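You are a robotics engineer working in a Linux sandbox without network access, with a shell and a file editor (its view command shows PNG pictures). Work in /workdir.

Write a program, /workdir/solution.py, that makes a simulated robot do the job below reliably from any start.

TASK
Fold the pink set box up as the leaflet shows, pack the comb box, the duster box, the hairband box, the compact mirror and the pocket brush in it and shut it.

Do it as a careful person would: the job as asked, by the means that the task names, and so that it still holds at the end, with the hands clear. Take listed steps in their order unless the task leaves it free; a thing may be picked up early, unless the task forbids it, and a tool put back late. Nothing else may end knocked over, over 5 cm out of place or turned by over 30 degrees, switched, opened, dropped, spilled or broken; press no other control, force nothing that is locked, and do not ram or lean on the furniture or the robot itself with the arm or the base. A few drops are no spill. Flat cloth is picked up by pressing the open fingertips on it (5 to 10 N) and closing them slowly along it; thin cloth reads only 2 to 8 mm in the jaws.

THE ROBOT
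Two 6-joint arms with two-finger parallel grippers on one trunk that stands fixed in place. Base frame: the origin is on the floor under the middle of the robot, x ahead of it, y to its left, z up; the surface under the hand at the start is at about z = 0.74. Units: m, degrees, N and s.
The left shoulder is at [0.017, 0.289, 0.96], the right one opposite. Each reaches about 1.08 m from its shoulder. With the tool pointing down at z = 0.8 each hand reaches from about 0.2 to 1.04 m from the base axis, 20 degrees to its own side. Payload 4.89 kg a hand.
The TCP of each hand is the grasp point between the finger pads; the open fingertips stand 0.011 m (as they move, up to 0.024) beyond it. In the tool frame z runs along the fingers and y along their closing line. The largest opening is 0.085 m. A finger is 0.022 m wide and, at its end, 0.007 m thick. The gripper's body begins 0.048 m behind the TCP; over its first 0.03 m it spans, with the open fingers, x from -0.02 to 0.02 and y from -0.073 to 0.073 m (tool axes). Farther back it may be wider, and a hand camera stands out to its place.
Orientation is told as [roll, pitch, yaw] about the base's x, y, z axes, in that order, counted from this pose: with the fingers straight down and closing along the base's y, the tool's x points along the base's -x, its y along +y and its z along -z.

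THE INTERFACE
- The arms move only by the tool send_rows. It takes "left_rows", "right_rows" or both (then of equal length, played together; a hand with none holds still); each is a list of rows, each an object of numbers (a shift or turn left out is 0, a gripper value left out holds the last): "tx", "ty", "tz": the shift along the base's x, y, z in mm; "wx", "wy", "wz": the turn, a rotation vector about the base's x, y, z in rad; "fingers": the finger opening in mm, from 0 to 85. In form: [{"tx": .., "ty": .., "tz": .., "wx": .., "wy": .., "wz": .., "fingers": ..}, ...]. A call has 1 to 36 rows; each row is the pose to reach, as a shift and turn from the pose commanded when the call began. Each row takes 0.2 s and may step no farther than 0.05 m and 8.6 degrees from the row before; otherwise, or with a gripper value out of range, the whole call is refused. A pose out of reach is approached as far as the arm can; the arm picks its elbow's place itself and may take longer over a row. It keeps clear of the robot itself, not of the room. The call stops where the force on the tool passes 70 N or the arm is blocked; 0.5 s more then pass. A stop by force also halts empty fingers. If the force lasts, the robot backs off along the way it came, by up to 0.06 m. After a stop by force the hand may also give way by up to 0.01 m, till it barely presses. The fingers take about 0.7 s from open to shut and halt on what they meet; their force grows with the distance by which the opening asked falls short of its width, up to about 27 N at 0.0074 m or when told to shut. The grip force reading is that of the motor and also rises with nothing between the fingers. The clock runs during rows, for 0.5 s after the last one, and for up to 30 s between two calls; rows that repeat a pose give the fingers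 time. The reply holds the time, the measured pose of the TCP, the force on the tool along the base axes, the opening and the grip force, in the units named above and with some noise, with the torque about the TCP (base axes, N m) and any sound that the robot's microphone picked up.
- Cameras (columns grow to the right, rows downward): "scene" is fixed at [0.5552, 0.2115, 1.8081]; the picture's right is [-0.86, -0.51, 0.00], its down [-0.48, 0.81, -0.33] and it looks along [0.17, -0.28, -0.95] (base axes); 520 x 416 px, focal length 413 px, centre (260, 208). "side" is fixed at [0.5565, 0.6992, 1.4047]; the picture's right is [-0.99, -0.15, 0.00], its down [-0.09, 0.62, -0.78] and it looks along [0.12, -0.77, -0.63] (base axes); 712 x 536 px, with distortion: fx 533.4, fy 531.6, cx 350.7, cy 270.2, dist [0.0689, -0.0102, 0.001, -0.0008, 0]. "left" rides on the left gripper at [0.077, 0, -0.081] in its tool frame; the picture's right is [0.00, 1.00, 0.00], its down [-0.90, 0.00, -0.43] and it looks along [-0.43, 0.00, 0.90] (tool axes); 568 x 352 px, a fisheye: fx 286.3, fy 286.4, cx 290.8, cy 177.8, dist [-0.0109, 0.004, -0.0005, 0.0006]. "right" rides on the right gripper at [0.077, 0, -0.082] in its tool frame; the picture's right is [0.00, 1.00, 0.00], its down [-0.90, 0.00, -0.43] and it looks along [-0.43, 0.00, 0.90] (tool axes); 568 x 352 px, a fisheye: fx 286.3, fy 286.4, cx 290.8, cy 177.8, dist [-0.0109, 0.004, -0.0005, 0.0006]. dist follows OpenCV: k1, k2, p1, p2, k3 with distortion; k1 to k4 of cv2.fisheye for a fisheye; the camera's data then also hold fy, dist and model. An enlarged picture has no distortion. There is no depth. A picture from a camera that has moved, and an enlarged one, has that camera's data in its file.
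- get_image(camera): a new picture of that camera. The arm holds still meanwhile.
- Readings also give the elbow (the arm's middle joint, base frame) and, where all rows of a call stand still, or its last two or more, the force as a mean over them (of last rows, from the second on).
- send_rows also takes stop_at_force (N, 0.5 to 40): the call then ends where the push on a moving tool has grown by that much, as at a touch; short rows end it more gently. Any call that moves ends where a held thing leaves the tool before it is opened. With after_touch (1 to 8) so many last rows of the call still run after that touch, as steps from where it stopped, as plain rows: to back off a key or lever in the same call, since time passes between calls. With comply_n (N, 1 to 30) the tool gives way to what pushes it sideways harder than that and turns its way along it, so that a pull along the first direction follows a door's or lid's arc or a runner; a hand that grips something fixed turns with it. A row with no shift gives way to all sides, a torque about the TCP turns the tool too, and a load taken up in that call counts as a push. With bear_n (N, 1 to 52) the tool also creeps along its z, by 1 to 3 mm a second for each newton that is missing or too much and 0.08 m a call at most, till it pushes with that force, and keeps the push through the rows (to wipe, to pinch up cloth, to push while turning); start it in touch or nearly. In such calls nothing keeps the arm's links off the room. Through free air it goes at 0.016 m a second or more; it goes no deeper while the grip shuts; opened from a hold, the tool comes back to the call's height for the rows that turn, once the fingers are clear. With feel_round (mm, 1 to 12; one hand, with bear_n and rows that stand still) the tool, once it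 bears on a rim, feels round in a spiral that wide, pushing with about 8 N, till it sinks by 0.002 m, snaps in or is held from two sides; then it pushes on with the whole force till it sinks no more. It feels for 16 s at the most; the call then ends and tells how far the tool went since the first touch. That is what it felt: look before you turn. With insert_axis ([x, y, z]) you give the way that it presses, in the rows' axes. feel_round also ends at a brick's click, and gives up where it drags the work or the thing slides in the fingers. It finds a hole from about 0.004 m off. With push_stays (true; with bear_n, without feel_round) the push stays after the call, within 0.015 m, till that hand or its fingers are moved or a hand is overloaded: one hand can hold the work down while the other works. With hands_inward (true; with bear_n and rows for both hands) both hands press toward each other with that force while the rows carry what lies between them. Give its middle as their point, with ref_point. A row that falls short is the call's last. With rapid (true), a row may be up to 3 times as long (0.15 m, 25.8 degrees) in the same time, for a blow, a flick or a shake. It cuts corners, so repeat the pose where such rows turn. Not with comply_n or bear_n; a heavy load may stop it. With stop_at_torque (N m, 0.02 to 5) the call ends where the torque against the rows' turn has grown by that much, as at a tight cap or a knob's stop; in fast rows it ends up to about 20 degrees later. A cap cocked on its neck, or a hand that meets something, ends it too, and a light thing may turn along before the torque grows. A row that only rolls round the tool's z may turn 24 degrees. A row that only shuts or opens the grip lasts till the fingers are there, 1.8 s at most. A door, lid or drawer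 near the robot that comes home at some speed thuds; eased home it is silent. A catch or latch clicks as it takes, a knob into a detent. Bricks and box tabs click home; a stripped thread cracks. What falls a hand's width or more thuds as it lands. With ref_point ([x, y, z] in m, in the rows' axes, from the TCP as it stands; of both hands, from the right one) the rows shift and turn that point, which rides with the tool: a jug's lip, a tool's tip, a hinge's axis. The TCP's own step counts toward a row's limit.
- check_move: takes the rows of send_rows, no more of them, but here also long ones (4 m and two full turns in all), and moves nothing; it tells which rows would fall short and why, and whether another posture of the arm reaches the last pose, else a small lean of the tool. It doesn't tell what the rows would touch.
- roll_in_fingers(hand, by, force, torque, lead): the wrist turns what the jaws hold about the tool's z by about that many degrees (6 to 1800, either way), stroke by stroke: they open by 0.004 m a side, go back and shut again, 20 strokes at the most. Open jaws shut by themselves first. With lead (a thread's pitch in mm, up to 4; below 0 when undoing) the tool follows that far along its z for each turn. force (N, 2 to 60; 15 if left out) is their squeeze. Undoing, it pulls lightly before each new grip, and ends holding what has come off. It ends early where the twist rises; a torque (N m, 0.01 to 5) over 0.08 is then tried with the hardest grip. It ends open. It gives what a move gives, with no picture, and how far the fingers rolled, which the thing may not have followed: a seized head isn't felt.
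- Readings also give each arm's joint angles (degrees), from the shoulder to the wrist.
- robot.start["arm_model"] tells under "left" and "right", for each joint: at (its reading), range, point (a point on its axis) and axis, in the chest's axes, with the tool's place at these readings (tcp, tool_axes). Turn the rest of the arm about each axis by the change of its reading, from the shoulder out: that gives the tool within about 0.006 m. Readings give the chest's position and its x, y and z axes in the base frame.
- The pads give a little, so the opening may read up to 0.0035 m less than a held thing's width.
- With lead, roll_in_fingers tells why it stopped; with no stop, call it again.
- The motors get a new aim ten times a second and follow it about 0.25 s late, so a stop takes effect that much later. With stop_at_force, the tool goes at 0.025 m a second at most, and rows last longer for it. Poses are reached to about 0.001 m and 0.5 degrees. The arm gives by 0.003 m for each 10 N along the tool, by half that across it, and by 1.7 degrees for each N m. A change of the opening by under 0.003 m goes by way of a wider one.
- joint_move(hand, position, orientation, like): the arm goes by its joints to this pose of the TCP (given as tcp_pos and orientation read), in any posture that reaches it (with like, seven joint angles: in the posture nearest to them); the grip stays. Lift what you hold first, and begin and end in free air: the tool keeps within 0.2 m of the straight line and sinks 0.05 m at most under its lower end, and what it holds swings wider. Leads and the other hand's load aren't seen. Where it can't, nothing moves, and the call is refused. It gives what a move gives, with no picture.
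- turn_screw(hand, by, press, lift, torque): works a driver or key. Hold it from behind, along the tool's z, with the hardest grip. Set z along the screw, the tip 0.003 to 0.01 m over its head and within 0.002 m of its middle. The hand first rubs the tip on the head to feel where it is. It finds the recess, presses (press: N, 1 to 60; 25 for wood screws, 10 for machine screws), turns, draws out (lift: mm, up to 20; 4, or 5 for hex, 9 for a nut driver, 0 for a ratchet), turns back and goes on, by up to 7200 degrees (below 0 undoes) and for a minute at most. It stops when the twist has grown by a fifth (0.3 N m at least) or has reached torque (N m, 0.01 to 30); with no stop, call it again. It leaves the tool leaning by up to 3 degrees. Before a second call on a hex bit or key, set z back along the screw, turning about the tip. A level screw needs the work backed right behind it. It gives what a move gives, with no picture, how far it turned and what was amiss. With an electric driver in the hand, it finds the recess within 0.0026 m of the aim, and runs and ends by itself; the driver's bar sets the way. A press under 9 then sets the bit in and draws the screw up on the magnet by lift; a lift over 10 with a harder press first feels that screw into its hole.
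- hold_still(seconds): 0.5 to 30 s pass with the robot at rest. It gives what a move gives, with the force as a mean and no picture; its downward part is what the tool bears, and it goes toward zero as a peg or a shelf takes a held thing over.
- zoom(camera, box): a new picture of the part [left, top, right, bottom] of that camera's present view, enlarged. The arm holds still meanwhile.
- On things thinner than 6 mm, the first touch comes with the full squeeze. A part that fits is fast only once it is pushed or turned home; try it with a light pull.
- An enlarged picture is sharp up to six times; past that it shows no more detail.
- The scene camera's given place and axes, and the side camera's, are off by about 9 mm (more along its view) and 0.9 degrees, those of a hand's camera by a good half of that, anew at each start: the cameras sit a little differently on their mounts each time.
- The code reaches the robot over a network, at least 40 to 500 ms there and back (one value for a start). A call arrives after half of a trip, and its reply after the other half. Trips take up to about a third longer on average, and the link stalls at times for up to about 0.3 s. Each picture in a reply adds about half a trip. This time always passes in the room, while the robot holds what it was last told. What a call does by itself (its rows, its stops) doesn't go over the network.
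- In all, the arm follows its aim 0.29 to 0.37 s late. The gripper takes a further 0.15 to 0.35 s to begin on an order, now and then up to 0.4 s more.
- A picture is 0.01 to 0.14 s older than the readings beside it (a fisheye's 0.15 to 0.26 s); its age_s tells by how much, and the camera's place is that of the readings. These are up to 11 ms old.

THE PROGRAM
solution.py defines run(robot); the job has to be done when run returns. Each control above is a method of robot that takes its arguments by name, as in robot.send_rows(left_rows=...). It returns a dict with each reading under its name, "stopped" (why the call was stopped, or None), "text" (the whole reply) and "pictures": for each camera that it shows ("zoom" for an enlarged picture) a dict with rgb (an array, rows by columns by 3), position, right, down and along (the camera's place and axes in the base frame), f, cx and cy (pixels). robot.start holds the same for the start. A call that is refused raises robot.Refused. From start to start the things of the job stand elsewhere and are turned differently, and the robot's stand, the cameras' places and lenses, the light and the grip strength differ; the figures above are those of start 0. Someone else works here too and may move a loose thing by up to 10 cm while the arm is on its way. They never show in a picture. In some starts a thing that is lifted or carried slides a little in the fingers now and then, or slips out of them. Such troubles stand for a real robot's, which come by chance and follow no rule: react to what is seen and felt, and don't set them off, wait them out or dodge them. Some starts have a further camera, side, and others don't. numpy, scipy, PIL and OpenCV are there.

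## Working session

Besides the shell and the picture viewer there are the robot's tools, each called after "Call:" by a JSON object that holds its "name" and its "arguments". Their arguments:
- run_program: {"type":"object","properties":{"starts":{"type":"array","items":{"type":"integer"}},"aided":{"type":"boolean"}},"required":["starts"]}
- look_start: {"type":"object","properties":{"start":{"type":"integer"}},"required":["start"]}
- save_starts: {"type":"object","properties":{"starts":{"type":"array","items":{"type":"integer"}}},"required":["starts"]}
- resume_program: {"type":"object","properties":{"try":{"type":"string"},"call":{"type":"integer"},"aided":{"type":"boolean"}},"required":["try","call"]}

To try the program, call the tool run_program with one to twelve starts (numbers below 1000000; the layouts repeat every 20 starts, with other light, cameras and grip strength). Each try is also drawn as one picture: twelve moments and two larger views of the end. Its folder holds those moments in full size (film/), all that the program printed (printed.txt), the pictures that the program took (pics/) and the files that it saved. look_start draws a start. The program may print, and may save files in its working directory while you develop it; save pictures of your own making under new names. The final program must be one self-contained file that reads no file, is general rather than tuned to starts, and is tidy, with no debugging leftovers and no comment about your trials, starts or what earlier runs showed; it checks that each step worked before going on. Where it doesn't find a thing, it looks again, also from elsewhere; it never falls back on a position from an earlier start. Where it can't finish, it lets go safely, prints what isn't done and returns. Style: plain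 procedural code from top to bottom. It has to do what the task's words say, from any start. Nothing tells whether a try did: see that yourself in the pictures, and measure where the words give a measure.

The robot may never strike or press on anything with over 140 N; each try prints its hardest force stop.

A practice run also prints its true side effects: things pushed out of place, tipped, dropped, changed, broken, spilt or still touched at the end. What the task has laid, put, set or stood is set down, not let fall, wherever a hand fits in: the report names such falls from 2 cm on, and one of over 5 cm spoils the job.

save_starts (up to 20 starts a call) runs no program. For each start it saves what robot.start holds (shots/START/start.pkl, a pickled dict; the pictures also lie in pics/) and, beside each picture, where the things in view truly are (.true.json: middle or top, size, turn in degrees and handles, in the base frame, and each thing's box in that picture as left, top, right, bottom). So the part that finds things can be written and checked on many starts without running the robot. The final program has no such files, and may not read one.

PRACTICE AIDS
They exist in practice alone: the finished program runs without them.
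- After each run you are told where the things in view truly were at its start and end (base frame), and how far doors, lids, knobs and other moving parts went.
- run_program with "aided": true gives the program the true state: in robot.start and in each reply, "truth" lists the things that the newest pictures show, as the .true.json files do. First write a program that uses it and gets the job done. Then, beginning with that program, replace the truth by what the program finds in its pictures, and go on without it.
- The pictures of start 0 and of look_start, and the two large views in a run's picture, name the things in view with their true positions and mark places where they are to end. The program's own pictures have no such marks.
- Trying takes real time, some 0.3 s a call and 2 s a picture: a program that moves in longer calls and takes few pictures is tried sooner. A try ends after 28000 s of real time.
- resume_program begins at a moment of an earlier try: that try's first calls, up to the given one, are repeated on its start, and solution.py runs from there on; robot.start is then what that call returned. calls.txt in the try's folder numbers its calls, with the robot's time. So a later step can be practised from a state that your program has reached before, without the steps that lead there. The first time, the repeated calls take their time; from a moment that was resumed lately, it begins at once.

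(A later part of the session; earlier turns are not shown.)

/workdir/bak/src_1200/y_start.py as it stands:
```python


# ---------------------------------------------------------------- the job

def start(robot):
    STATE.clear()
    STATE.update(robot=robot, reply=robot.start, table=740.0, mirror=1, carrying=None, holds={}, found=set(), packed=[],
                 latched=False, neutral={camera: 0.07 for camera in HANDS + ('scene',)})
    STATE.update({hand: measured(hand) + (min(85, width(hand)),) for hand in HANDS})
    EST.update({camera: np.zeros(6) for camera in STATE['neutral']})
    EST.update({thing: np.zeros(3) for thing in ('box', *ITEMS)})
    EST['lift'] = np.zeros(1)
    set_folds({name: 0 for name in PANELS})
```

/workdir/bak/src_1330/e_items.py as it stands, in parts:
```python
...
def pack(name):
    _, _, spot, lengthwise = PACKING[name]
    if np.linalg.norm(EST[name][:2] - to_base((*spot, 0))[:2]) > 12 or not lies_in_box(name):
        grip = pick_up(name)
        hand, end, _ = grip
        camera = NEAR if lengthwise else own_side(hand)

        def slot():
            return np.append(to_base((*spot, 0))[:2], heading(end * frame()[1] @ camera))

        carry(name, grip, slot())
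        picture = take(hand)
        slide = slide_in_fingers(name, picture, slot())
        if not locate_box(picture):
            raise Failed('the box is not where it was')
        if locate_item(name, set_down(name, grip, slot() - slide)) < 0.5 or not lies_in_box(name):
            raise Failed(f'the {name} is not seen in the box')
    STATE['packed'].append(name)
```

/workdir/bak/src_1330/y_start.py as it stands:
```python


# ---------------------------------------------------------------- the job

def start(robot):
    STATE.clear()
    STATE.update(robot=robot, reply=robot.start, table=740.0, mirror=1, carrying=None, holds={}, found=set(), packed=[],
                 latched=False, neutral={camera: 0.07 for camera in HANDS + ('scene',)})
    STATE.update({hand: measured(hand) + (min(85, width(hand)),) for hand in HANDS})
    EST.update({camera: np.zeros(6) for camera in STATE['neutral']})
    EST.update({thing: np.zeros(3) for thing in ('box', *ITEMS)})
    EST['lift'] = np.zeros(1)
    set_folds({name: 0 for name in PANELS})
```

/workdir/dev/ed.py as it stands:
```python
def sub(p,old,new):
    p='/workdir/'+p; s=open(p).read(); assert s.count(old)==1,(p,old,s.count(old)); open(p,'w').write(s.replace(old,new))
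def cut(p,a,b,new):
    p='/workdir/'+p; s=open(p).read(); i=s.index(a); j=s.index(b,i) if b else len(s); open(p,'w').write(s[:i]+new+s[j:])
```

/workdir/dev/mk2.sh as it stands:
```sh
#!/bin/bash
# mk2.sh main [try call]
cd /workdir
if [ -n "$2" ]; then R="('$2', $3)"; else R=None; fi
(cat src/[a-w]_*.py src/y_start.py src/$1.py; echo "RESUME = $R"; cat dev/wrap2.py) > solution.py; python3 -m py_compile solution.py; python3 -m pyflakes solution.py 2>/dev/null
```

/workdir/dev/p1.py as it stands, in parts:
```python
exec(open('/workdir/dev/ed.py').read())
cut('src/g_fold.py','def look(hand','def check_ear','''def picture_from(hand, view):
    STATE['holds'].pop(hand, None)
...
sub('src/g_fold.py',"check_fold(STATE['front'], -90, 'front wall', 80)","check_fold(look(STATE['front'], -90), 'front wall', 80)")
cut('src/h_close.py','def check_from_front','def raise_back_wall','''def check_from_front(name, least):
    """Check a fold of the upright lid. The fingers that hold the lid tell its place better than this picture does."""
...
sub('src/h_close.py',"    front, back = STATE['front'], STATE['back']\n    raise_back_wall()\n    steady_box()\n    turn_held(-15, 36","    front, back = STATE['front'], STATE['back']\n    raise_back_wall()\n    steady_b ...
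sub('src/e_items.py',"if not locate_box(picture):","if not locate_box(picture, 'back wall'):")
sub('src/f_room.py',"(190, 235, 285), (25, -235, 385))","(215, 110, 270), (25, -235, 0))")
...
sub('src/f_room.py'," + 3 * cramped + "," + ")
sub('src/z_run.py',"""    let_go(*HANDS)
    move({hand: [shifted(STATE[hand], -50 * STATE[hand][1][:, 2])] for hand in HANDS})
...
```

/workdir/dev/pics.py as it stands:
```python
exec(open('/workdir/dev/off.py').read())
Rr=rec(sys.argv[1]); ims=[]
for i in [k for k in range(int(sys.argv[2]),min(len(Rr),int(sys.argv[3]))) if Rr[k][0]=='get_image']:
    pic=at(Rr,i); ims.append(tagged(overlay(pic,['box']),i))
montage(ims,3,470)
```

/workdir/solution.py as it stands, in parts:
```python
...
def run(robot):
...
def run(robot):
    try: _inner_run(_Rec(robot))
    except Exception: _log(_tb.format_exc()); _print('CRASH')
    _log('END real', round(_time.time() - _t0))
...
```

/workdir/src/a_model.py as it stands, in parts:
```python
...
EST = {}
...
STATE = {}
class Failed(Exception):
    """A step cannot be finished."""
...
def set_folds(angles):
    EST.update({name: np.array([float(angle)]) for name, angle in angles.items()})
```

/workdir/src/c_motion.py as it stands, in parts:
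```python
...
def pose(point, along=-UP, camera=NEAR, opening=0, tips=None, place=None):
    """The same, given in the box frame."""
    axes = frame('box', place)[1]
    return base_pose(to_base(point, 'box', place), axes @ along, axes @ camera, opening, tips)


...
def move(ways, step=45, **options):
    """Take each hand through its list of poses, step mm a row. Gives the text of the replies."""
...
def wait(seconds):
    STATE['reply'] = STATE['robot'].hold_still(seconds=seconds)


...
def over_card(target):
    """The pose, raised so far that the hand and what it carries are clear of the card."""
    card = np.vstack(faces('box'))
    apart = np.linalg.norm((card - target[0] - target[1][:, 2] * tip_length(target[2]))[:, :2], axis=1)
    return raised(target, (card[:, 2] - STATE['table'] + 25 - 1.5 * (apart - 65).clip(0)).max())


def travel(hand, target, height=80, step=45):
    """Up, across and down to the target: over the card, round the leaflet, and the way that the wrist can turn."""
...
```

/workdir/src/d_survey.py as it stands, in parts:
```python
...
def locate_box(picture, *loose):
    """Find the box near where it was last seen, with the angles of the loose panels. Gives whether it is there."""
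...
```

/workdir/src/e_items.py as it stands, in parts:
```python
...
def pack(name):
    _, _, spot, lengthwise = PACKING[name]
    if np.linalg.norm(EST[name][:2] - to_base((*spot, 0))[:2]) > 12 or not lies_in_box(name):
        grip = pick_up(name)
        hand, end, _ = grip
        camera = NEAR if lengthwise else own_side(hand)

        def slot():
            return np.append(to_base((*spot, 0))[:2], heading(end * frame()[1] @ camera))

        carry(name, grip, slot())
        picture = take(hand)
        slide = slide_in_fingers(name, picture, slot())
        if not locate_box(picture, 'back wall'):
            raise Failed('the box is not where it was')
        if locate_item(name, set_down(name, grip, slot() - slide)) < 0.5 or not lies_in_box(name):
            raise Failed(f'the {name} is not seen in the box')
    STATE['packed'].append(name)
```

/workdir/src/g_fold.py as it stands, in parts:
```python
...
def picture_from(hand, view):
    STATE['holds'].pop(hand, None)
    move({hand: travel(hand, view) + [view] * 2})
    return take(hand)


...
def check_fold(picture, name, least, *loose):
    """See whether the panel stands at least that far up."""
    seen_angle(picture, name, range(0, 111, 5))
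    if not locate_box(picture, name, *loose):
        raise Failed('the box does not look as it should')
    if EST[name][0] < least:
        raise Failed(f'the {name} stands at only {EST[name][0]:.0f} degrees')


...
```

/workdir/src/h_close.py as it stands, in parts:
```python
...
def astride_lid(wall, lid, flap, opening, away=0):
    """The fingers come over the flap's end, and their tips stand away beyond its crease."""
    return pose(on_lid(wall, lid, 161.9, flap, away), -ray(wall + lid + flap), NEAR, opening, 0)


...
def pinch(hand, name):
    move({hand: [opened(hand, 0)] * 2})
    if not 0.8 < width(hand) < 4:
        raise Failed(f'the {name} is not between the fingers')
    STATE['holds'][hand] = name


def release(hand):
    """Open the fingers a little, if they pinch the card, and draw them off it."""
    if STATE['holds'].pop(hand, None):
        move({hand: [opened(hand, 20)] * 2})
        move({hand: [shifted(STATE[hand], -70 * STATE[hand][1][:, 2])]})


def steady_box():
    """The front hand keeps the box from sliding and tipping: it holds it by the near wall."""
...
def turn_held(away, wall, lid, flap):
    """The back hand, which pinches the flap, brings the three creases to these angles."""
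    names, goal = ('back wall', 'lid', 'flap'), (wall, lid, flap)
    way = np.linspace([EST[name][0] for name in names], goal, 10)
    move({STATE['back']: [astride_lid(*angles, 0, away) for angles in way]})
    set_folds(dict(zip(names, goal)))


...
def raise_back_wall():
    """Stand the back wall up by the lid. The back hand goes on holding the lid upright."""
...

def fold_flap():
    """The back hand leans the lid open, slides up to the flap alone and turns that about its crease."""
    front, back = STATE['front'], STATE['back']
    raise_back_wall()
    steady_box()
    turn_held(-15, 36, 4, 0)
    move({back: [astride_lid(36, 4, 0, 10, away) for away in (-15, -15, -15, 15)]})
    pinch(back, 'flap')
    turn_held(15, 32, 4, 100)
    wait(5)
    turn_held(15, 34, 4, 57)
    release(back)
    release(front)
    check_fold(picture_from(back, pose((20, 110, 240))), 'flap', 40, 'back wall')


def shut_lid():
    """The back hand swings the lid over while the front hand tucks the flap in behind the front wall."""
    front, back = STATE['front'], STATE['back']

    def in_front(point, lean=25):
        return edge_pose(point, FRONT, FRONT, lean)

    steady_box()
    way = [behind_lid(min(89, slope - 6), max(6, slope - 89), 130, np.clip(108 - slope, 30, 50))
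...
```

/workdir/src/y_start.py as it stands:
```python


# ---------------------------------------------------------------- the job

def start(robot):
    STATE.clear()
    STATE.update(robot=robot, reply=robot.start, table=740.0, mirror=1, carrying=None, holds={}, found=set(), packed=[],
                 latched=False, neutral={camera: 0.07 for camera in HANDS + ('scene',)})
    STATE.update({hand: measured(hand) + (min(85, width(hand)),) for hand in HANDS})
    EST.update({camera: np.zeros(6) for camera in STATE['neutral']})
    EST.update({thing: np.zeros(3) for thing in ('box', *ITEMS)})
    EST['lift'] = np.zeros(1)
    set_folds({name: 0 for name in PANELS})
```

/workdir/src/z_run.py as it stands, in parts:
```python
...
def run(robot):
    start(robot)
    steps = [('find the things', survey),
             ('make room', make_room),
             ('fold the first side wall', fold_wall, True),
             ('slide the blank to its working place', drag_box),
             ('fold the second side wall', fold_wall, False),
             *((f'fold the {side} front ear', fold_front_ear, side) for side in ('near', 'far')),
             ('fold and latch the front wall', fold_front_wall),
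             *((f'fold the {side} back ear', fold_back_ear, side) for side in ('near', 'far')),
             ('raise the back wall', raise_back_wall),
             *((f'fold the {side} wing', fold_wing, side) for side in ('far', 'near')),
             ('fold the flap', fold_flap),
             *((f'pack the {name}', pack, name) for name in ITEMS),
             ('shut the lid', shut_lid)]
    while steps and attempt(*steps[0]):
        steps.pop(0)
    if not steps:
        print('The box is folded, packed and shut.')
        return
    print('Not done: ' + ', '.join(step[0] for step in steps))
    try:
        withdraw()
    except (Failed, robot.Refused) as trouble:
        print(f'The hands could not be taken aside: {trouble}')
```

```bash
cd /workdir; dev/mk2.sh z_run 043_start58 117; mkdir -p /tmp/rp; cd /tmp/rp; cat > t.py <<'E'
exec(open('/workdir/solution.py').read())
class Fake:
    class Refused(Exception): pass
    start=None
run(Fake())
E
time python3 t.py; tail -22 log.txt | cut -c1-150 | head -14; grep -c PRINT log.txt
```

```text
CRASH
   > box True sup=0.95 [669. -30. -92.] err=(1.4,0.4,-0.28) near wall=87
   > seen near back ear=90
[113] swing_ear t=261.9 F(-4,-1,21) Fbe=162
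[114] swing_ear t=264.4 F(-3,-0,21) 
[115] swing_ear t=266.4 F(-3,-1,21) Fbe=91
[116] picture_from t=270.4 F(-3,-1,21) 
[117] picture_from pic right 
   > box True sup=0.94 [670. -29. -92.] err=(1.6,-0.3,-0.32) far wall=89
   > seen far back ear=90
Traceback (most recent call last):
  File "<string>", line 1489, in run
  File "<string>", line 1383, in run
  File "<string>", line 1361, in attempt
  File "<string>", line 1239, in raise_back_wall
0
real	0m3.799s
user	0m3.698s
sys	0m0.221s
```

Call:
{"name": "resume_program", "arguments": {"try": "043_start58", "call": 117, "aided": true}}

```text
start 58: the program ran to its end; ended at 594 s after 145 calls; force stops 0; side effects: none; picture: runs/049_start58/film.png
truly, at the start (base frame, m): pink set box middle [0.688, -0.038, 0.741], turned 151.0 degrees; comb box middle [0.838, -0.48, 0.748], turned -79.0 degrees; pink set box inside top [0.688, -0.039, 0.742], turned 151.0 degrees; duster box middle [0.816, -0.305, 0.753], turned -139.0 degrees; hairband box middle [0.671, -0.452, 0.751], turned 178.0 degrees; compact mirror middle [0.56, 0.369, 0.748], turned -96.0 degrees; pocket brush middle [0.706, 0.383, 0.752], turned -67.0 degrees; pink set box right front ear middle [0.627, 0.124, 0.741], turned to -0.0 degrees (shut 90.0, open 0.0); pink set box lid flap middle [0.532, -0.318, 0.741], turned to 0.0 degrees (shut 90.0, open 0.0); pink set box right side middle [0.573, 0.026, 0.741], turned to 0.0 degrees (shut 90.0, open 0.0); pink set box lid middle [0.582, -0.228, 0.741], turned to 0.0 degrees (shut 90.0, open 0.0); pink set box right lid wing middle [0.473, -0.171, 0.741], turned to 0.0 degrees (shut 90.0, open 0.0); pink set box left lid wing middle [0.688, -0.291, 0.741], turned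 to 0.0 degrees (shut 90.0, open 0.0); pink set box front wall middle [0.742, 0.059, 0.741], turned to -0.0 degrees (shut 90.0, open 0.0); pink set box wall top middle [0.756, 0.084, 0.741], turned to -0.0 degrees (shut 90.0, open 0.0); pink set box right back ear middle [0.52, -0.07, 0.741], turned to 0.0 degrees (shut 90.0, open 0.0)
truly, at the end (base frame, m): pink set box middle [0.58, 0.332, 0.745], turned -175.0 degrees; comb box middle [0.558, 0.271, 0.751], turned 4.0 degrees; pink set box inside top [0.58, 0.331, 0.746], turned -175.0 degrees; duster box middle [0.75, -0.557, 0.753], turned -138.0 degrees; hairband box middle [0.671, -0.452, 0.751], turned 178.0 degrees; compact mirror middle [0.548, 0.443, 0.748], turned -102.0 degrees; pocket brush middle [0.706, 0.383, 0.753], turned -67.0 degrees; pink set box wall top middle [0.573, 0.412, 0.801], turned to 85.3 degrees (shut 90.0, open 0.0); pink set box front wall middle [0.573, 0.416, 0.775], turned to 89.5 degrees (shut 90.0, open 0.0); pink set box inner wall middle [0.573, 0.41, 0.776], turned to 93.9 degrees (shut 90.0, open 0.0); pink set box right side middle [0.475, 0.321, 0.771], turned to 90.2 degrees (shut 90.0, open 0.0)
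truly, parts that move: pink set box right front ear turns from 90 (shut) to 0 (open) degrees: -0 at the start, -0 to 89.6 on the way, 89.6 at the end; pink set box lid flap turns from 90 (shut) to 0 (open) degrees: 0 at the start, -1.1 to 100.2 on the way, 57.3 at the end; pink set box right side turns from 90 (shut) to 0 (open) degrees: 0 at the start, 0 to 90.7 on the way, 90.2 at the end; pink set box lid turns from 90 (shut) to 0 (open) degrees: 0 at the start, -2.1 to 11.2 on the way, -1.3 at the end; pink set box right lid wing turns from 90 (shut) to 0 (open) degrees: 0 at the start, 0 to 161.7 on the way, 94.7 at the end; pink set box left lid wing turns from 90 (shut) to 0 (open) degrees: 0 at the start, 0 to 157.5 on the way, 92.1 at the end; pink set box front wall turns from 90 (shut) to 0 (open) degrees: -0 at the start, -0 to 89.5 on the way, 89.5 at the end; pink set box wall top turns from 90 (shut) to 0 (open) degrees: -0 at the start, -0 to 85.6 on the way, 85.3 at the end
Trying to pack the comb box: it slipped out of the fingers
Trying to pack the duster box: the box is not where it was
Trying to pack the duster box: a pose was out of reach
Trying to pack the duster box: a pose was out of reach
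Trying to pack the duster box: a pose was out of reach
Not done: pack the duster box, pack the hairband box, pack the compact mirror, pack the pocket brush, shut the lid
```

```bash
cd /workdir; sed -n '/^\[133\]/,$p' runs/049_start58/log.txt | cut -c1-170 | grep -v -E "close_in t=|pick_up t=[0-9.]+ $|let_go|park t"
```

```text
[133] check_from_front t=313.9 bw=77
[134] check_from_front pic left 
   > box True sup=0.91 [669. -32. -93.] err=(0.9,0.3,-0.53) back wall=76 lid=12
   > seen back wall=75
   > box True sup=0.92 [669. -33. -93.] err=(0.9,1.1,-0.55) back wall=77 back wall=77 lid=11
[135] fold_wing t=318.9 F(1,-3,0) Fw=157
[136] fold_wing t=324.4 
[137] fold_wing t=326.1 Fw=92
[138] check_from_front t=328.1 
[139] check_from_front pic left 
   > box True sup=0.79 [666. -33. -92.] err=(0.5,-0.8,-0.19) back wall=76 lid=13
   > seen far wing=95
   > box True sup=0.82 [667. -33. -92.] err=(0.5,-0.5,-0.13) far wing=92 back wall=77 lid=12
[140] fold_wing t=333.1 Nw=162
[141] fold_wing t=338.6 
[142] fold_wing t=340.4 Nw=95
[143] check_from_front t=342.3 
[144] check_from_front pic left 
   > box True sup=0.83 [666. -33. -92.] err=(0.6,-0.4,0.02) back wall=75 lid=13
   > seen near wing=90
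   > box True sup=0.85 [666. -34. -92.] err=(0.5,0.2,-0.14) near wing=93 back wall=77 lid=12
[145] picture_from t=344.9 
[146] picture_from pic left 
   > box True sup=0.85 [667. -33. -92.] err=(1.4,-0.4,-0.06)
[147] steady_box t=347.6 
[148] steady_box t=349.9 
[149] pinch t=351.6 w=2.0 
[150] turn_held t=354.4 w=1.9 lid=2
[151] fold_flap t=356.4 lid=-0
[152] pinch t=358.1 w=2.4 
[153] turn_held t=362.7 w=2.4 flap=100 lid=2
[154] fold_flap t=368.2 
[155] turn_held t=370.9 w=2.4 flap=58
[156] release t=372.5 lid=-0
[157] release t=373.6 bw=36
[158] release t=375.2 
[159] release t=376.3 
[160] picture_from t=378.7 
[161] picture_from pic right 
   > seen flap=55
   > box True sup=0.92 [669. -33. -92.] err=(1.7,-0.4,-0.20) flap=54 back wall=33
[164] close_in pic right 
   > comb box sup=0.97 [ 838. -480.  -79.] err=(0.2,0.0,-0.3)
[166] close_in pic right 
   > comb box sup=0.98 [ 838. -481.  -80.] err=(0.8,0.1,-0.5)
[169] pick_up t=393.6 w=29.0 
[170] carry t=397.2 heard: thud stopped in row 15 (right hand): the held thing left the tool; the commanded pose is now th 
PRINT Trying to pack the comb box: it slipped out of the fingers
[172] withdraw t=400.6 
[174] take_scene pic scene 
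[175] take_scene pic scene 
[176] take_scene pic scene 
[177] take_scene pic scene 
   > box True sup=0.82 [667. -36. -92.] err=(-0.3,1.6,0.18)
   > revised {'base': 0, 'front wall': 90, 'wall top': 90, 'inner wall': 90, 'back wall': 33, 'lid': 4, 'flap': 54, 'far wall': 89, 'far front ear': 90, 'far back ear': 9
   > box True sup=0.82 [667. -36. -92.] err=(-0.3,1.6,0.20)
   > search comb box sup=0.58 [ 787. -384.  -59.] err=(1.2,-0.0,0.6)
   > search duster box sup=0.92 [ 749. -560.   42.] err=(-1.5,-2.1,0.2)
   > search hairband box sup=0.87 [ 672. -454.   -4.] err=(1.0,-1.5,-1.9)
   > search compact mirror sup=0.98 [560. 369. 141.] err=(-0.1,0.2,0.0)
   > search pocket brush sup=0.91 [704. 382. -69.] err=(0.2,-1.9,-1.5)
[179] close_in pic right 
   > comb box sup=0.97 [ 786. -383.  -60.] err=(-0.0,0.3,-0.1)
[181] close_in pic right 
   > comb box sup=0.95 [ 786. -383.  -60.] err=(-0.3,0.5,0.1)
[182] pick_up t=414.5 flap=60
[183] pick_up t=416.4 bw=32
[184] pick_up t=418.2 w=29.2 
[185] carry t=423.9 w=29.2 
[186] pack pic right 
   > slide [-1.  0. -0.] err=(0.8,0.4,0.2)
   > box True sup=0.77 [665. -24. -93.] err=(2.2,-1.0,-0.30) back wall=22
[187] set_down t=425.2 w=29.2 
[188] set_down t=429.8 w=29.2 stopped in row 19 (right hand): the force on the tool changed by as much as was asked; the 
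[190] set_down t=433.5 
[191] set_down pic right 
   > comb box sup=0.94 [634. -79.  -3.] err=(1.5,-0.4,-0.1)
[193] close_in pic right 
   > duster box sup=0.93 [ 751. -556.   42.] err=(2.8,-0.5,0.2)
[195] close_in pic right 
   > duster box sup=0.90 [ 750. -556.   42.] err=(1.2,-0.3,-0.3)
[198] pick_up t=445.2 w=27.8 
[199] carry t=452.4 w=27.8 flap=79 bw=25
[200] pack pic right 
   > slide [-1.   0.1 -0. ] err=(1.0,-0.3,-0.2)
   > box False sup=0.00 [665. -24. -93.] err=(104.9,350.7,-8.37) back wall=22
PRINT Trying to pack the duster box: the box is not where it was
[201] put_back t=459.1 w=27.8 
[202] put_back t=461.7 w=27.8 stopped in row 9 (right hand): the force on the tool changed by as much as was asked; the  
[204] withdraw t=464.8 
[206] take_scene pic scene 
[207] take_scene pic scene 
[208] take_scene pic scene 
[209] take_scene pic scene 
   > box False sup=0.07 [665. -24. -93.] err=(104.9,350.7,-8.26)
   > search box sup=0.83 [582. 332. -85.] err=(1.4,0.3,-0.26)
   > revised {'base': 0, 'front wall': 90, 'wall top': 90, 'inner wall': 90, 'back wall': 20, 'lid': 4, 'flap': 54, 'far wall': 89, 'far front ear': 90, 'far back ear': 9
   > box True sup=0.92 [582. 332. -85.] err=(1.6,0.5,-0.14)
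   > search duster box sup=0.93 [ 750. -559.   42.] err=(-1.6,-1.9,-0.0)
   > search hairband box sup=0.88 [ 672. -454.   -4.] err=(1.1,-1.5,-1.7)
   > search compact mirror sup=0.66 [547. 444. 150.] err=(1.1,-0.8,0.0)
   > search pocket brush sup=0.78 [708. 382. -68.] err=(1.4,1.4,-1.2)
[211] close_in pic right 
   > duster box sup=0.94 [ 752. -555.   41.] err=(2.6,-0.3,-0.5)
[213] close_in pic right 
   > duster box sup=0.92 [ 750. -555.   42.] err=(0.7,0.2,-0.3)
[216] pick_up t=482.4 w=27.6 
[217] carry t=490.4 w=27.6 flap=57
[218] carry t=493.1 w=27.6 right hand out of reach, approached as far as the arm can: row 5 (row 5: joint 3 at its en 
PRINT Trying to pack the duster box: a pose was out of reach
[219] put_back t=501.3 w=27.6 
[220] put_back t=502.6 w=27.6 
[221] put_back t=505.1 w=27.6 stopped in row 9 (right hand): the force on the tool changed by as much as was asked; the  
[223] withdraw t=507.8 
[225] take_scene pic scene 
[226] take_scene pic scene 
[227] take_scene pic scene 
[228] take_scene pic scene 
   > box True sup=0.92 [582. 332. -85.] err=(1.6,0.5,-0.14)
   > revised {'base': 0, 'front wall': 90, 'wall top': 90, 'inner wall': 90, 'back wall': 20, 'lid': 4, 'flap': 54, 'far wall': 89, 'far front ear': 90, 'far back ear': 9
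   > box True sup=0.92 [582. 332. -85.] err=(1.6,0.5,-0.14)
   > search duster box sup=0.93 [ 749. -559.   41.] err=(-1.7,-1.7,0.3)
   > search hairband box sup=0.88 [ 672. -454.   -4.] err=(1.0,-1.6,-2.0)
   > search compact mirror sup=0.66 [547. 444. 158.] err=(1.0,-1.0,0.0)
   > search pocket brush sup=0.78 [708. 382. -68.] err=(1.5,1.4,-1.1)
[230] close_in pic right 
   > duster box sup=0.93 [ 751. -555.   41.] err=(3.1,0.3,0.3)
[232] close_in pic right 
   > duster box sup=0.92 [ 749. -556.   41.] err=(0.6,0.2,0.4)
[235] pick_up t=524.8 w=27.6 
[236] carry t=532.8 w=27.6 
[237] carry t=534.6 w=27.6 right hand out of reach, approached as far as the arm can: row 5 (row 5: joint 3 at its en 
PRINT Trying to pack the duster box: a pose was out of reach
[238] put_back t=543.1 w=27.6 
[239] put_back t=544.5 w=27.6 
[240] put_back t=546.9 w=27.6 stopped in row 9 (right hand): the force on the tool changed by as much as was asked; the  
[242] withdraw t=549.8 
[244] take_scene pic scene 
[245] take_scene pic scene 
[246] take_scene pic scene 
[247] take_scene pic scene 
   > box True sup=0.91 [582. 332. -85.] err=(1.6,0.5,-0.14)
   > revised {'base': 0, 'front wall': 90, 'wall top': 90, 'inner wall': 90, 'back wall': 20, 'lid': 4, 'flap': 54, 'far wall': 89, 'far front ear': 90, 'far back ear': 9
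   > box True sup=0.91 [582. 332. -85.] err=(1.6,0.5,-0.14)
   > search duster box sup=0.93 [ 751. -559.   42.] err=(-1.9,-1.7,-0.3)
   > search hairband box sup=0.88 [ 672. -454.   -4.] err=(1.1,-1.6,-1.9)
   > search compact mirror sup=0.66 [547. 444. 167.] err=(0.8,-1.1,0.0)
   > search pocket brush sup=0.78 [708. 382. -68.] err=(1.5,1.4,-1.1)
[249] close_in pic right 
   > duster box sup=0.95 [ 753. -554.   42.] err=(2.6,0.2,-0.5)
[251] close_in pic right 
   > duster box sup=0.92 [ 751. -556.   41.] err=(0.1,0.3,-0.5)
[254] pick_up t=566.5 w=27.7 
[255] carry t=574.5 w=27.7 
[256] carry t=576.5 w=27.7 right hand out of reach, approached as far as the arm can: row 5 (row 5: joint 3 at its en 
PRINT Trying to pack the duster box: a pose was out of reach
PRINT Not done: pack the duster box, pack the hairband box, pack the compact mirror, pack the pocket brush, shut the lid
[257] put_back t=584.5 w=27.7 
[258] put_back t=585.8 w=27.7 
[259] put_back t=588.4 w=27.7 stopped in row 9 (right hand): the force on the tool changed by as much as was asked; the  
[261] withdraw t=591.3 
END real 694
```

```bash
cd /workdir; grep -h "held thing left" runs/04[0-9]*/log.txt runs/03[5-9]*/log.txt 2>/dev/null | cut -c1-100; python3 dev/pics.py 049_start58 160 201
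```

```text
[107] press t=250.0 stopped in row 2 (left hand): the held thing left the tool; the commanded pose i
[110] <genexpr> t=253.6 F(-3,-2,21) B(7,0,15) stopped in row 3 (left hand): the held thing left the 
[115] press t=260.7 stopped in row 2 (left hand): the held thing left the tool; the commanded pose i
[122] press t=272.9 B(-0,1,3) stopped in row 2 (left hand): the held thing left the tool; the comman
[125] <genexpr> t=276.6 F(-1,-0,18) B(2,-2,17) heard: click, click stopped in row 3 (left hand): the
[97] latch_front_wall t=216.6 B(-1,1,3) stopped in row 4 (left hand): the held thing left the tool; 
[207] carry t=448.0 stopped in row 8 (left hand): the held thing left the tool; the commanded pose i
[100] latch_front_wall t=226.6 stopped in row 4 (left hand): the held thing left the tool; the comma
[94] latch_front_wall t=222.1 stopped in row 4 (left hand): the held thing left the tool; the comman
[200] carry t=460.0 stopped in row 7 (left hand): the held thing left the tool; the commanded pose i
[94] latch_front_wall t=244.2 stopped in row 4 (right hand): the held thing left the tool; the comma
[111] latch_front_wall t=278.9 stopped in row 4 (right hand): the held thing left the tool; the comm
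[160] latch_front_wall t=355.5 stopped in row 4 (left hand): the held thing left the tool; the comma
[94] latch_front_wall t=235.9 B(0,0,4) stopped in row 4 (left hand): the held thing left the tool; t
[94] latch_front_wall t=226.1 stopped in row 3 (left hand): the held thing left the tool; the comman
[97] latch_front_wall t=222.4 F(1,2,3) B(-1,-1,3) stopped in row 3 (left hand): the held thing left 
[95] latch_front_wall t=210.7 stopped in row 3 (left hand): the held thing left the tool; the comman
[112] latch_front_wall t=262.0 B(-0,2,3) stopped in row 4 (left hand): the held thing left the tool;
[87] latch_front_wall t=205.4 B(-1,1,3) stopped in row 3 (left hand): the held thing left the tool; 
[96] latch_front_wall t=234.4 stopped in row 4 (right hand): the held thing left the tool; the comma
[144] latch_front_wall t=327.5 stopped in row 4 (left hand): the held thing left the tool; the comma
[97] latch_front_wall t=239.6 stopped in row 4 (left hand): the held thing left the tool; the comman
[124] latch_front_wall t=274.4 stopped in row 3 (right hand): the held thing left the tool; the comm
[98] <genexpr> t=223.1 F(-1,-0,4) B(-3,-1,5) stopped in row 2 (left hand): the held thing left the t
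[101] latch_front_wall t=228.1 stopped in row 3 (left hand): the held thing left the tool; the comma
[106] latch_front_wall t=267.4 B(-1,2,4) stopped in row 4 (right hand): the held thing left the tool
[96] latch_front_wall t=214.8 stopped in row 4 (left hand): the held thing left the tool; the comman
[111] latch_front_wall t=242.5 B(-1,1,4) stopped in row 4 (left hand): the held thing left the tool;
[84] latch_front_wall t=224.8 B(0,1,3) stopped in row 4 (left hand): the held thing left the tool; t
[97] latch_front_wall t=216.5 stopped in row 4 (right hand): the held thing left the tool; the comma
[83] latch_front_wall t=210.3 stopped in row 3 (left hand): the held thing left the tool; the comman
[98] <genexpr> t=223.1 F(-1,-0,4) B(-3,-1,5) stopped in row 2 (left hand): the held thing left the t
[101] latch_front_wall t=228.1 stopped in row 3 (left hand): the held thing left the tool; the comma
[98] <genexpr> t=223.1 F(-1,-0,4) B(-3,-1,5) stopped in row 2 (left hand): the held thing left the t
[101] latch_front_wall t=228.1 stopped in row 3 (left hand): the held thing left the tool; the comma
[98] <genexpr> t=223.1 F(-1,-0,4) B(-3,-1,5) stopped in row 2 (left hand): the held thing left the t
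[101] latch_front_wall t=228.1 stopped in row 3 (left hand): the held thing left the tool; the comma
[98] <genexpr> t=223.1 F(-1,-0,4) B(-3,-1,5) stopped in row 2 (left hand): the held thing left the t
[101] latch_front_wall t=228.1 stopped in row 3 (left hand): the held thing left the tool; the comma
[170] carry t=397.2 heard: thud stopped in row 15 (right hand): the held thing left the tool; the co
[92] latch_front_wall t=235.1 stopped in row 3 (left hand): the held thing left the tool; the comman
[105] latch_front_wall t=258.1 B(-0,1,3) stopped in row 4 (left hand): the held thing left the tool;
[105] latch_front_wall t=244.0 stopped in row 4 (left hand): the held thing left the tool; the comma
[96] latch_front_wall t=227.0 B(-0,1,3) stopped in row 4 (left hand): the held thing left the tool; 
[96] latch_front_wall t=214.4 B(0,1,3) stopped in row 4 (left hand): the held thing left the tool; t
[95] latch_front_wall t=252.3 stopped in row 4 (right hand): the held thing left the tool; the comma
[106] latch_front_wall t=256.2 B(-0,0,3) stopped in row 3 (left hand): the held thing left the tool;
[104] latch_front_wall t=247.3 stops so far: 1, the hardest at 70 N stopped in row 3 (left hand): th
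[93] latch_front_wall t=245.9 stopped in row 3 (left hand): the held thing left the tool; the comman
[112] latch_front_wall t=246.0 stopped in row 3 (left hand): the held thing left the tool; the comma
[94] latch_front_wall t=221.7 stopped in row 3 (left hand): the held thing left the tool; the comman
[98] latch_front_wall t=218.1 stopped in row 3 (left hand): the held thing left the tool; the comman
[107] latch_front_wall t=255.4 stopped in row 3 (left hand): the held thing left the tool; the comma
[122] latch_front_wall t=281.7 stopped in row 4 (right hand): the held thing left the tool; the comm
[117] latch_front_wall t=249.0 B(0,3,3) stopped in row 4 (left hand): the held thing left the tool; 
[83] latch_front_wall t=193.9 B(0,2,3) stopped in row 4 (right hand): the held thing left the tool; 
[107] latch_front_wall t=280.5 stopped in row 3 (right hand): the held thing left the tool; the comm
[184] carry t=474.8 stopped in row 14 (right hand): the held thing left the tool; the commanded pose
[112] latch_front_wall t=271.4 stopped in row 4 (left hand): the held thing left the tool; the comma
[82] latch_front_wall t=205.3 stopped in row 4 (left hand): the held thing left the tool; the comman
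[95] latch_front_wall t=224.4 stopped in row 3 (right hand): the held thing left the tool; the comma
[82] press t=199.5 stopped in row 2 (left hand): the held thing left the tool; the commanded pose is
[88] latch_front_wall t=209.2 stopped in row 4 (left hand): the held thing left the tool; the comman
[30] carry t=55.1 stopped in row 8 (right hand): the held thing left the tool; the commanded pose is
[86] latch_front_wall t=193.8 stopped in row 3 (left hand): the held thing left the tool; the comman
[149] carry t=347.7 stopped in row 14 (right hand): the held thing left the tool; the commanded pose
[193] carry t=427.8 stopped in row 9 (left hand): the held thing left the tool; the commanded pose i
```

View /workdir/dev/a.png

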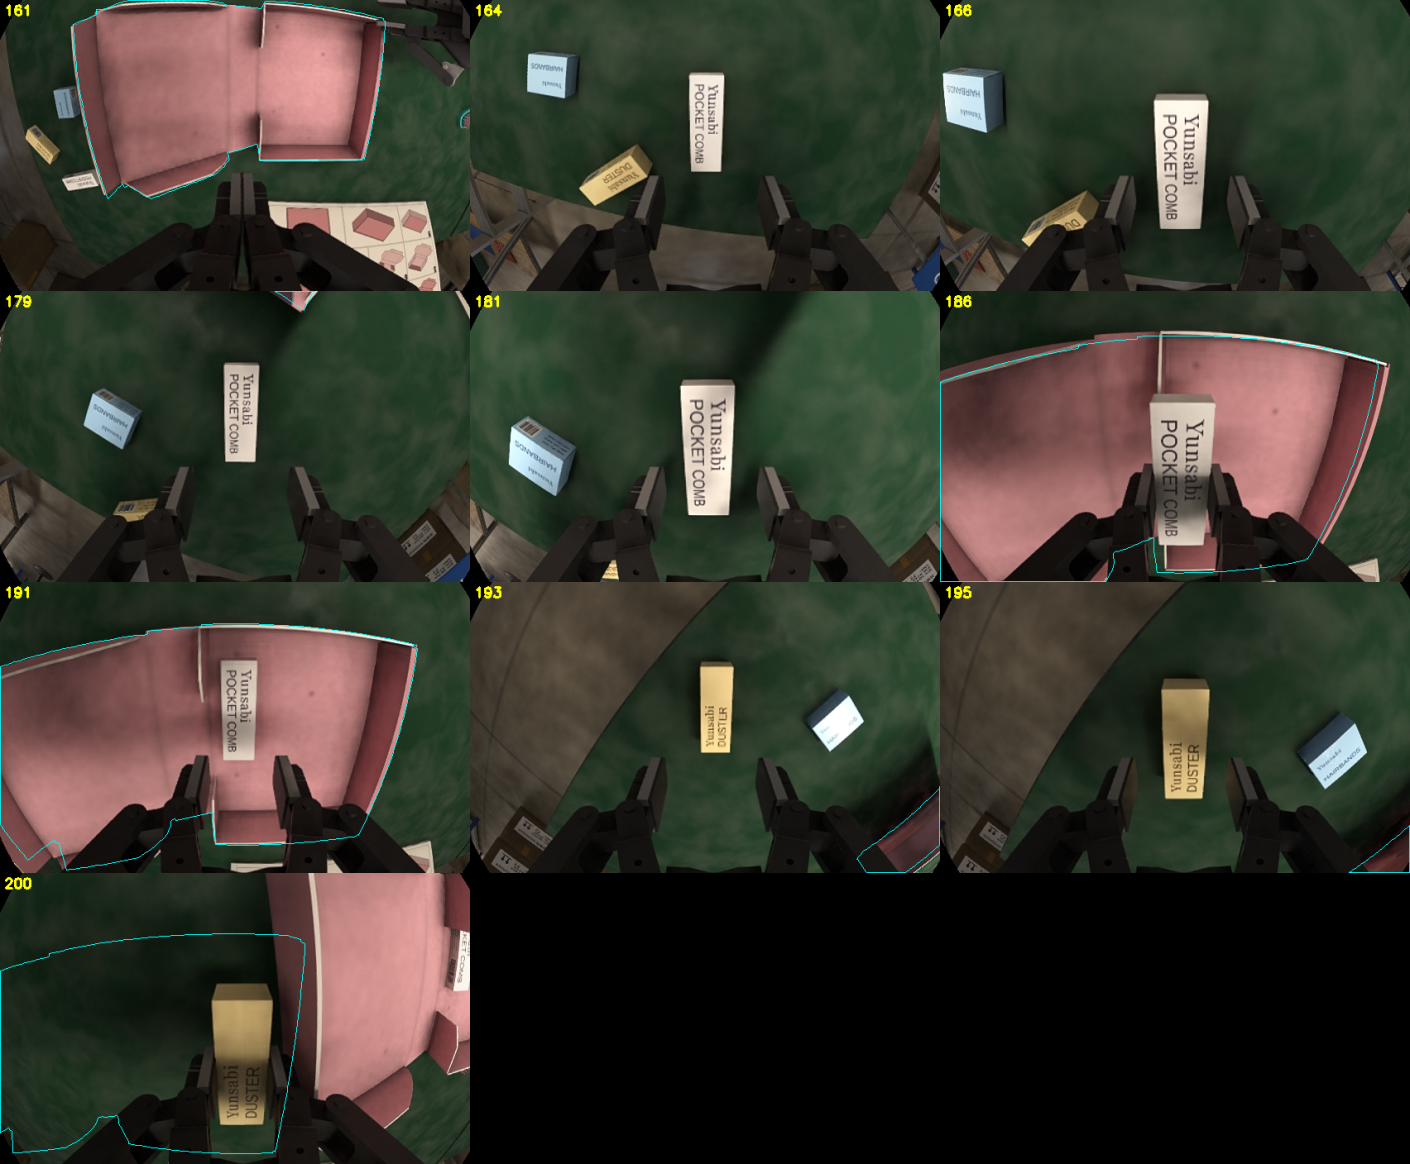

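```bash
cd /workdir; cat > dev/p2.py <<'E'
exec(open('/workdir/dev/ed.py').read())
sub('src/e_items.py',"if not locate_box(picture, 'back wall'):","if not locate_box(picture):")
sub('src/c_motion.py',"STATE['table'] + 25 - 1.5","STATE['table'] + 40 - 1.5")
cut('src/h_close.py','def fold_flap','def shut_lid','''def check_from_above(name, least):
    check_fold(picture_from(STATE['back'], pose((20, 110, 240))), name, least, 'back wall', 'lid', 'flap')


def fold_flap():
    """The back hand slides up to the flap alone, turns that about its crease and lays the lid back for packing."""
    front, back = STATE['front'], STATE['back']
    raise_back_wall()
    steady_box()
    turn_held(-15, 36, 4, 0)
    move({back: [astride_lid(36, 4, 0, 10, away) for away in (-15, -15, -15, 15)]})
    pinch(back, 'flap')
    turn_held(15, 2, 0, 102)
    wait(6)
    turn_held(15, 16, -4, 57)
    release(back)
    release(front)
    check_from_above('flap', 40)


def lift_lid():
    """Lift the lid by its flap and keep it there a while, so that it leans up enough for the fingers to get under it."""
    back = STATE['back']
    steady_box()
    wall, lid = EST['back wall'][0], EST['lid'][0]
    flap = 80 - 0.55 * (wall + lid)
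    way = [astride_lid(wall, lid, flap, 60, away) for away in (78, 38, 18)]
    move({back: travel(back, way[0]) + way[1:]})
    pinch(back, 'flap')
    set_folds({'flap': flap})
    turn_held(18, 65, 14, 42)
    wait(4)
    turn_held(18, 28, 4, 57)
    release(back)
    check_from_above('back wall', 18)


''')
sub('src/z_run.py',"             ('shut the lid', shut_lid)]","             ('lift the lid', lift_lid),\n             ('shut the lid', shut_lid)]")
sub('src/g_fold.py',"    if not locate_box(picture, name, *loose):\n        raise Failed('the box does not look","    if not locate_box(picture, name, *loose):\n        raise Failed('the box does not look")
E
python3 dev/p2.py; dev/mk2.sh z_run 043_start58 117; cd /tmp/rp; python3 t.py; grep -n -B1 Traceback log.txt
```

```text
CRASH
154-   > seen far back ear=90
155:Traceback (most recent call last):
```

Call:
{"name": "resume_program", "arguments": {"try": "043_start58", "call": 117, "aided": true}}

```text
start 58: the program ran to its end; ended at 685 s after 197 calls; force stops 0; side effects: none; picture: runs/050_start58/film.png
truly, at the start (base frame, m): pink set box middle [0.688, -0.038, 0.741], turned 151.0 degrees; comb box middle [0.838, -0.48, 0.748], turned -79.0 degrees; pink set box inside top [0.688, -0.039, 0.742], turned 151.0 degrees; duster box middle [0.816, -0.305, 0.753], turned -139.0 degrees; hairband box middle [0.671, -0.452, 0.751], turned 178.0 degrees; compact mirror middle [0.56, 0.369, 0.748], turned -96.0 degrees; pocket brush middle [0.706, 0.383, 0.752], turned -67.0 degrees; pink set box right front ear middle [0.627, 0.124, 0.741], turned to -0.0 degrees (shut 90.0, open 0.0); pink set box lid flap middle [0.532, -0.318, 0.741], turned to 0.0 degrees (shut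 90.0, open 0.0); pink set box right side middle [0.573, 0.026, 0.741], turned to 0.0 degrees (shut 90.0, open 0.0); pink set box lid middle [0.582, -0.228, 0.741], turned to 0.0 degrees (shut 90.0, open 0.0); pink set box right lid wing middle [0.473, -0.171, 0.741], turned to 0.0 degrees (shut 90.0, open 0.0); pink set box left lid wing middle [0.688, -0.291, 0.741], turned to 0.0 degrees (shut 90.0, open 0.0); pink set box front wall middle [0.742, 0.059, 0.741], turned to -0.0 degrees (shut 90.0, open 0.0); pink set box wall top middle [0.756, 0.084, 0.741], turned to -0.0 degrees (shut 90.0, open 0.0); pink set box right back ear middle [0.52, -0.07, 0.741], turned to 0.0 degrees (shut 90.0, open 0.0)
truly, at the end (base frame, m): pink set box middle [0.672, -0.029, 0.741], turned 179.0 degrees; comb box middle [0.642, -0.089, 0.75], turned -3.0 degrees; pink set box inside top [0.672, -0.031, 0.742], turned 179.0 degrees; duster box middle [0.629, 0.02, 0.755], turned -179.0 degrees; hairband box middle [0.719, 0.01, 0.753], turned -91.0 degrees; compact mirror middle [0.722, -0.054, 0.75], turned 173.0 degrees; pocket brush middle [0.64, -0.033, 0.754], turned -4.0 degrees
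truly, parts that move: pink set box right front ear turns from 90 (shut) to 0 (open) degrees: -0 at the start, -0 to 89.6 on the way, 89.6 at the end; pink set box lid flap turns from 90 (shut) to 0 (open) degrees: 0 at the start, -0.9 to 101.2 on the way, 54.6 at the end; pink set box right side turns from 90 (shut) to 0 (open) degrees: 0 at the start, 0 to 90.9 on the way, 90.2 at the end; pink set box lid turns from 90 (shut) to 0 (open) degrees: 0 at the start, -2.1 to 31.1 on the way, 11.1 at the end; pink set box right lid wing turns from 90 (shut) to 0 (open) degrees: 0 at the start, 0 to 160.5 on the way, 93.9 at the end; pink set box left lid wing turns from 90 (shut) to 0 (open) degrees: 0 at the start, 0 to 157.4 on the way, 92 at the end; pink set box front wall turns from 90 (shut) to 0 (open) degrees: -0 at the start, -0 to 89.5 on the way, 89.5 at the end; pink set box wall top turns from 90 (shut) to 0 (open) degrees: -0 at the start, -0 to 85.6 on the way, 85 at the end
Trying to lift the lid: the back wall stands at only 5 degrees
Trying to lift the lid: the back wall stands at only 5 degrees
Trying to lift the lid: the back wall stands at only 6 degrees
Trying to lift the lid: the back wall stands at only 6 degrees
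Not done: lift the lid, shut the lid
```

```bash
cd /workdir; sed -n '/^\[150\]/,$p' runs/050_start58/log.txt | cut -c1-150 | grep -v -E "close_in |(pick_up|set_down) t=[0-9.]+ $|let_go|park t|take_scene|sup=0.9[0-9] \[.*[0-9]\)$"
```

```text
[150] turn_held t=357.5 w=1.7 lid=3
[151] fold_flap t=359.6 
[152] pinch t=361.4 w=2.1 
[153] turn_held t=364.1 w=2.1 flap=101 lid=2
[154] fold_flap t=370.7 
[155] turn_held t=373.4 w=2.1 flap=56
[156] release t=375.0 
[157] release t=376.1 bw=6
[158] release t=377.6 
[159] release t=378.8 
[160] picture_from t=381.6 
[161] picture_from pic right 
   > seen flap=70
   > box True sup=0.91 [668. -30. -92.] err=(1.0,-0.5,-0.05) flap=55 back wall=7 lid=-0 flap=55
[169] pick_up t=396.3 w=29.6 
[170] carry t=402.1 w=29.0 
[171] pack pic right 
   > slide [ 1. -0.  0.] err=(1.3,-1.0,-0.8)
   > box True sup=0.87 [668. -30. -92.] err=(1.4,-0.9,-0.10)
[172] set_down t=403.4 w=29.0 
[173] set_down t=408.0 w=29.0 stopped in row 19 (right hand): the force on the tool changed by as much as was asked; the 
[176] set_down pic right 
[183] pick_up t=422.7 w=27.4 
[184] carry t=429.9 w=27.4 
[185] pack pic right 
   > slide [ 2.  -0.1  0. ] err=(0.9,-0.2,0.2)
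   > box True sup=0.87 [667. -29. -92.] err=(-0.2,-1.0,0.15)
[186] set_down t=431.2 w=27.4 
[187] set_down t=435.8 w=27.4 stopped in row 19 (right hand): the force on the tool changed by as much as was asked; the 
[190] set_down pic right 
[197] pick_up t=450.1 w=38.9 
[198] carry t=456.0 w=38.9 
[199] pack pic right 
   > slide [0.1 3.  0. ] err=(-0.6,-3.0,0.4)
[200] set_down t=457.3 w=38.9 
[201] set_down t=461.9 w=38.9 stopped in row 19 (right hand): the force on the tool changed by as much as was asked; the 
[204] set_down pic right 
   > hairband box sup=0.87 [713.  10.  89.] err=(0.6,-0.1,1.0)
[212] pick_up t=480.6 w=54.8 
[213] carry t=486.0 w=54.8 
[214] pack pic left 
   > slide [-0. -1.  0.] err=(0.4,-2.7,-0.0)
   > box True sup=0.70 [667. -30. -92.] err=(0.6,0.2,0.06)
[215] set_down t=487.3 w=54.8 
[216] set_down t=491.7 w=54.8 stopped in row 19 (left hand): the force on the tool changed by as much as was asked; the  
[219] set_down pic left 
[226] pick_up t=506.3 w=40.1 
[227] carry t=511.4 w=40.1 
[228] pack pic left 
   > slide [-7.   0.2 -0. ] err=(-2.7,0.8,2.4)
   > box True sup=0.76 [670. -30. -92.] err=(1.1,-0.4,-0.21)
[229] set_down t=512.8 w=40.1 
[230] set_down t=517.2 w=40.1 stopped in row 19 (left hand): the force on the tool changed by as much as was asked; the  
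[231] set_down t=518.3 w=40.1 stopped in row 3 (left hand): the force on the tool changed by as much as was asked; the c 
[234] set_down pic left 
   > search pocket brush sup=0.79 [630. -32.  -6.] err=(-4.8,1.2,-2.2)
   > pocket brush sup=0.79 [630. -32.  -6.] err=(-4.8,1.2,-2.2)
[235] picture_from t=526.2 
[236] picture_from pic left 
   > box True sup=0.82 [670. -30. -92.] err=(1.3,-0.3,0.08)
[237] steady_box t=528.7 
[238] steady_box t=531.0 
[239] pinch t=532.8 w=2.0 
[240] lift_lid t=536.4 
[241] pinch t=538.5 w=2.3 flap=79
[242] turn_held t=541.3 F(-3,-3,-1) B(2,1,3) w=2.3 flap=43 lid=28
[243] lift_lid t=545.8 F(-3,-2,0) B(2,1,3) iw=94 lid=31
[244] turn_held t=548.6 w=2.3 flap=56 lid=21
[245] release t=550.1 lid=14
[246] release t=551.3 lid=11
[247] picture_from t=553.6 
[248] picture_from pic right 
   > seen back wall=10
   > box True sup=0.88 [671. -30. -92.] err=(1.0,-0.5,-0.22) back wall=5 back wall=5 lid=10 flap=55
PRINT Trying to lift the lid: the back wall stands at only 5 degrees
[250] withdraw t=556.5 
   > box True sup=0.86 [670. -30. -92.] err=(-0.4,0.3,0.01)
   > revised {'base': 0, 'front wall': 90, 'wall top': 90, 'inner wall': 90, 'back wall': 5, 'lid': 10, 'flap': 55, 'far wall': 89, 'far front ear': 9
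   > box True sup=0.87 [670. -30. -92.] err=(-0.4,0.4,0.02)
[256] picture_from t=567.2 
[257] picture_from pic left 
   > box True sup=0.81 [671. -30. -92.] err=(1.3,-0.3,-0.06)
[258] steady_box t=569.7 
[259] steady_box t=572.0 
[260] pinch t=574.0 w=2.4 
[261] lift_lid t=577.5 
[262] pinch t=579.7 w=2.1 flap=72 lid=13
[263] turn_held t=582.8 F(3,1,1) B(-4,1,0) w=2.1 flap=40 lid=23
[264] lift_lid t=587.4 F(3,1,1) B(-3,1,1) 
[265] turn_held t=590.1 F(0,-3,0) w=2.1 flap=53 lid=21
[266] release t=591.7 lid=14
[267] release t=592.8 bw=4 lid=10
[268] picture_from t=595.2 
[269] picture_from pic right 
   > seen back wall=10
   > box True sup=0.92 [672. -29. -92.] err=(1.6,-0.4,-0.12) back wall=5 back wall=5 lid=9 flap=52
PRINT Trying to lift the lid: the back wall stands at only 5 degrees
[271] withdraw t=598.0 
   > box True sup=0.77 [670. -29. -92.] err=(-0.2,-0.9,0.40)
   > revised {'base': 0, 'front wall': 90, 'wall top': 90, 'inner wall': 90, 'back wall': 5, 'lid': 9, 'flap': 52, 'far wall': 89, 'far front ear': 90
   > box True sup=0.78 [670. -29. -92.] err=(-0.2,-0.9,0.39)
[277] picture_from t=609.2 
[278] picture_from pic left 
   > box True sup=0.83 [672. -29. -92.] err=(1.3,-0.8,0.00)
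[279] steady_box t=611.7 
[280] steady_box t=614.1 
[281] pinch t=616.0 w=2.0 
[282] lift_lid t=619.6 
[283] pinch t=621.5 w=2.1 flap=73
[284] turn_held t=624.3 B(-1,1,3) w=2.1 flap=40 lid=31
[285] lift_lid t=628.8 B(-0,1,3) 
[286] turn_held t=631.6 F(-0,-3,0) w=2.1 flap=55 lid=24
[287] release t=633.1 lid=15
[288] release t=634.3 lid=11
[289] picture_from t=636.6 
[290] picture_from pic right 
   > seen back wall=10
   > box True sup=0.92 [673. -28. -92.] err=(0.9,-0.8,-0.13) back wall=6 back wall=6 lid=9 flap=54
PRINT Trying to lift the lid: the back wall stands at only 6 degrees
[292] withdraw t=639.7 
   > box True sup=0.76 [671. -29. -91.] err=(-1.0,-0.4,-0.26)
   > revised {'base': 0, 'front wall': 90, 'wall top': 90, 'inner wall': 90, 'back wall': 6, 'lid': 9, 'flap': 54, 'far wall': 89, 'far front ear': 90
   > box True sup=0.76 [671. -29. -91.] err=(-1.0,-0.4,-0.26)
[298] picture_from t=650.6 
[299] picture_from pic left 
   > box True sup=0.82 [673. -29. -91.] err=(0.8,-0.3,0.12)
[300] steady_box t=653.1 
[301] steady_box t=655.5 
[302] pinch t=657.0 w=2.1 
[303] lift_lid t=661.0 
[304] pinch t=662.7 w=1.8 flap=71 lid=17
[305] turn_held t=665.5 w=1.8 flap=40 lid=28
[306] lift_lid t=670.0 
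[307] turn_held t=672.8 F(-1,-3,-1) w=1.8 flap=54 lid=22
[308] release t=674.5 lid=15
[309] release t=675.6 lid=11
[310] picture_from t=678.0 
[311] picture_from pic right 
   > seen back wall=10
   > box True sup=0.93 [673. -29. -91.] err=(1.2,-0.7,-0.26) back wall=6 back wall=6 lid=9 flap=54
PRINT Trying to lift the lid: the back wall stands at only 6 degrees
PRINT Not done: lift the lid, shut the lid
[313] withdraw t=681.0 
END real 809
```

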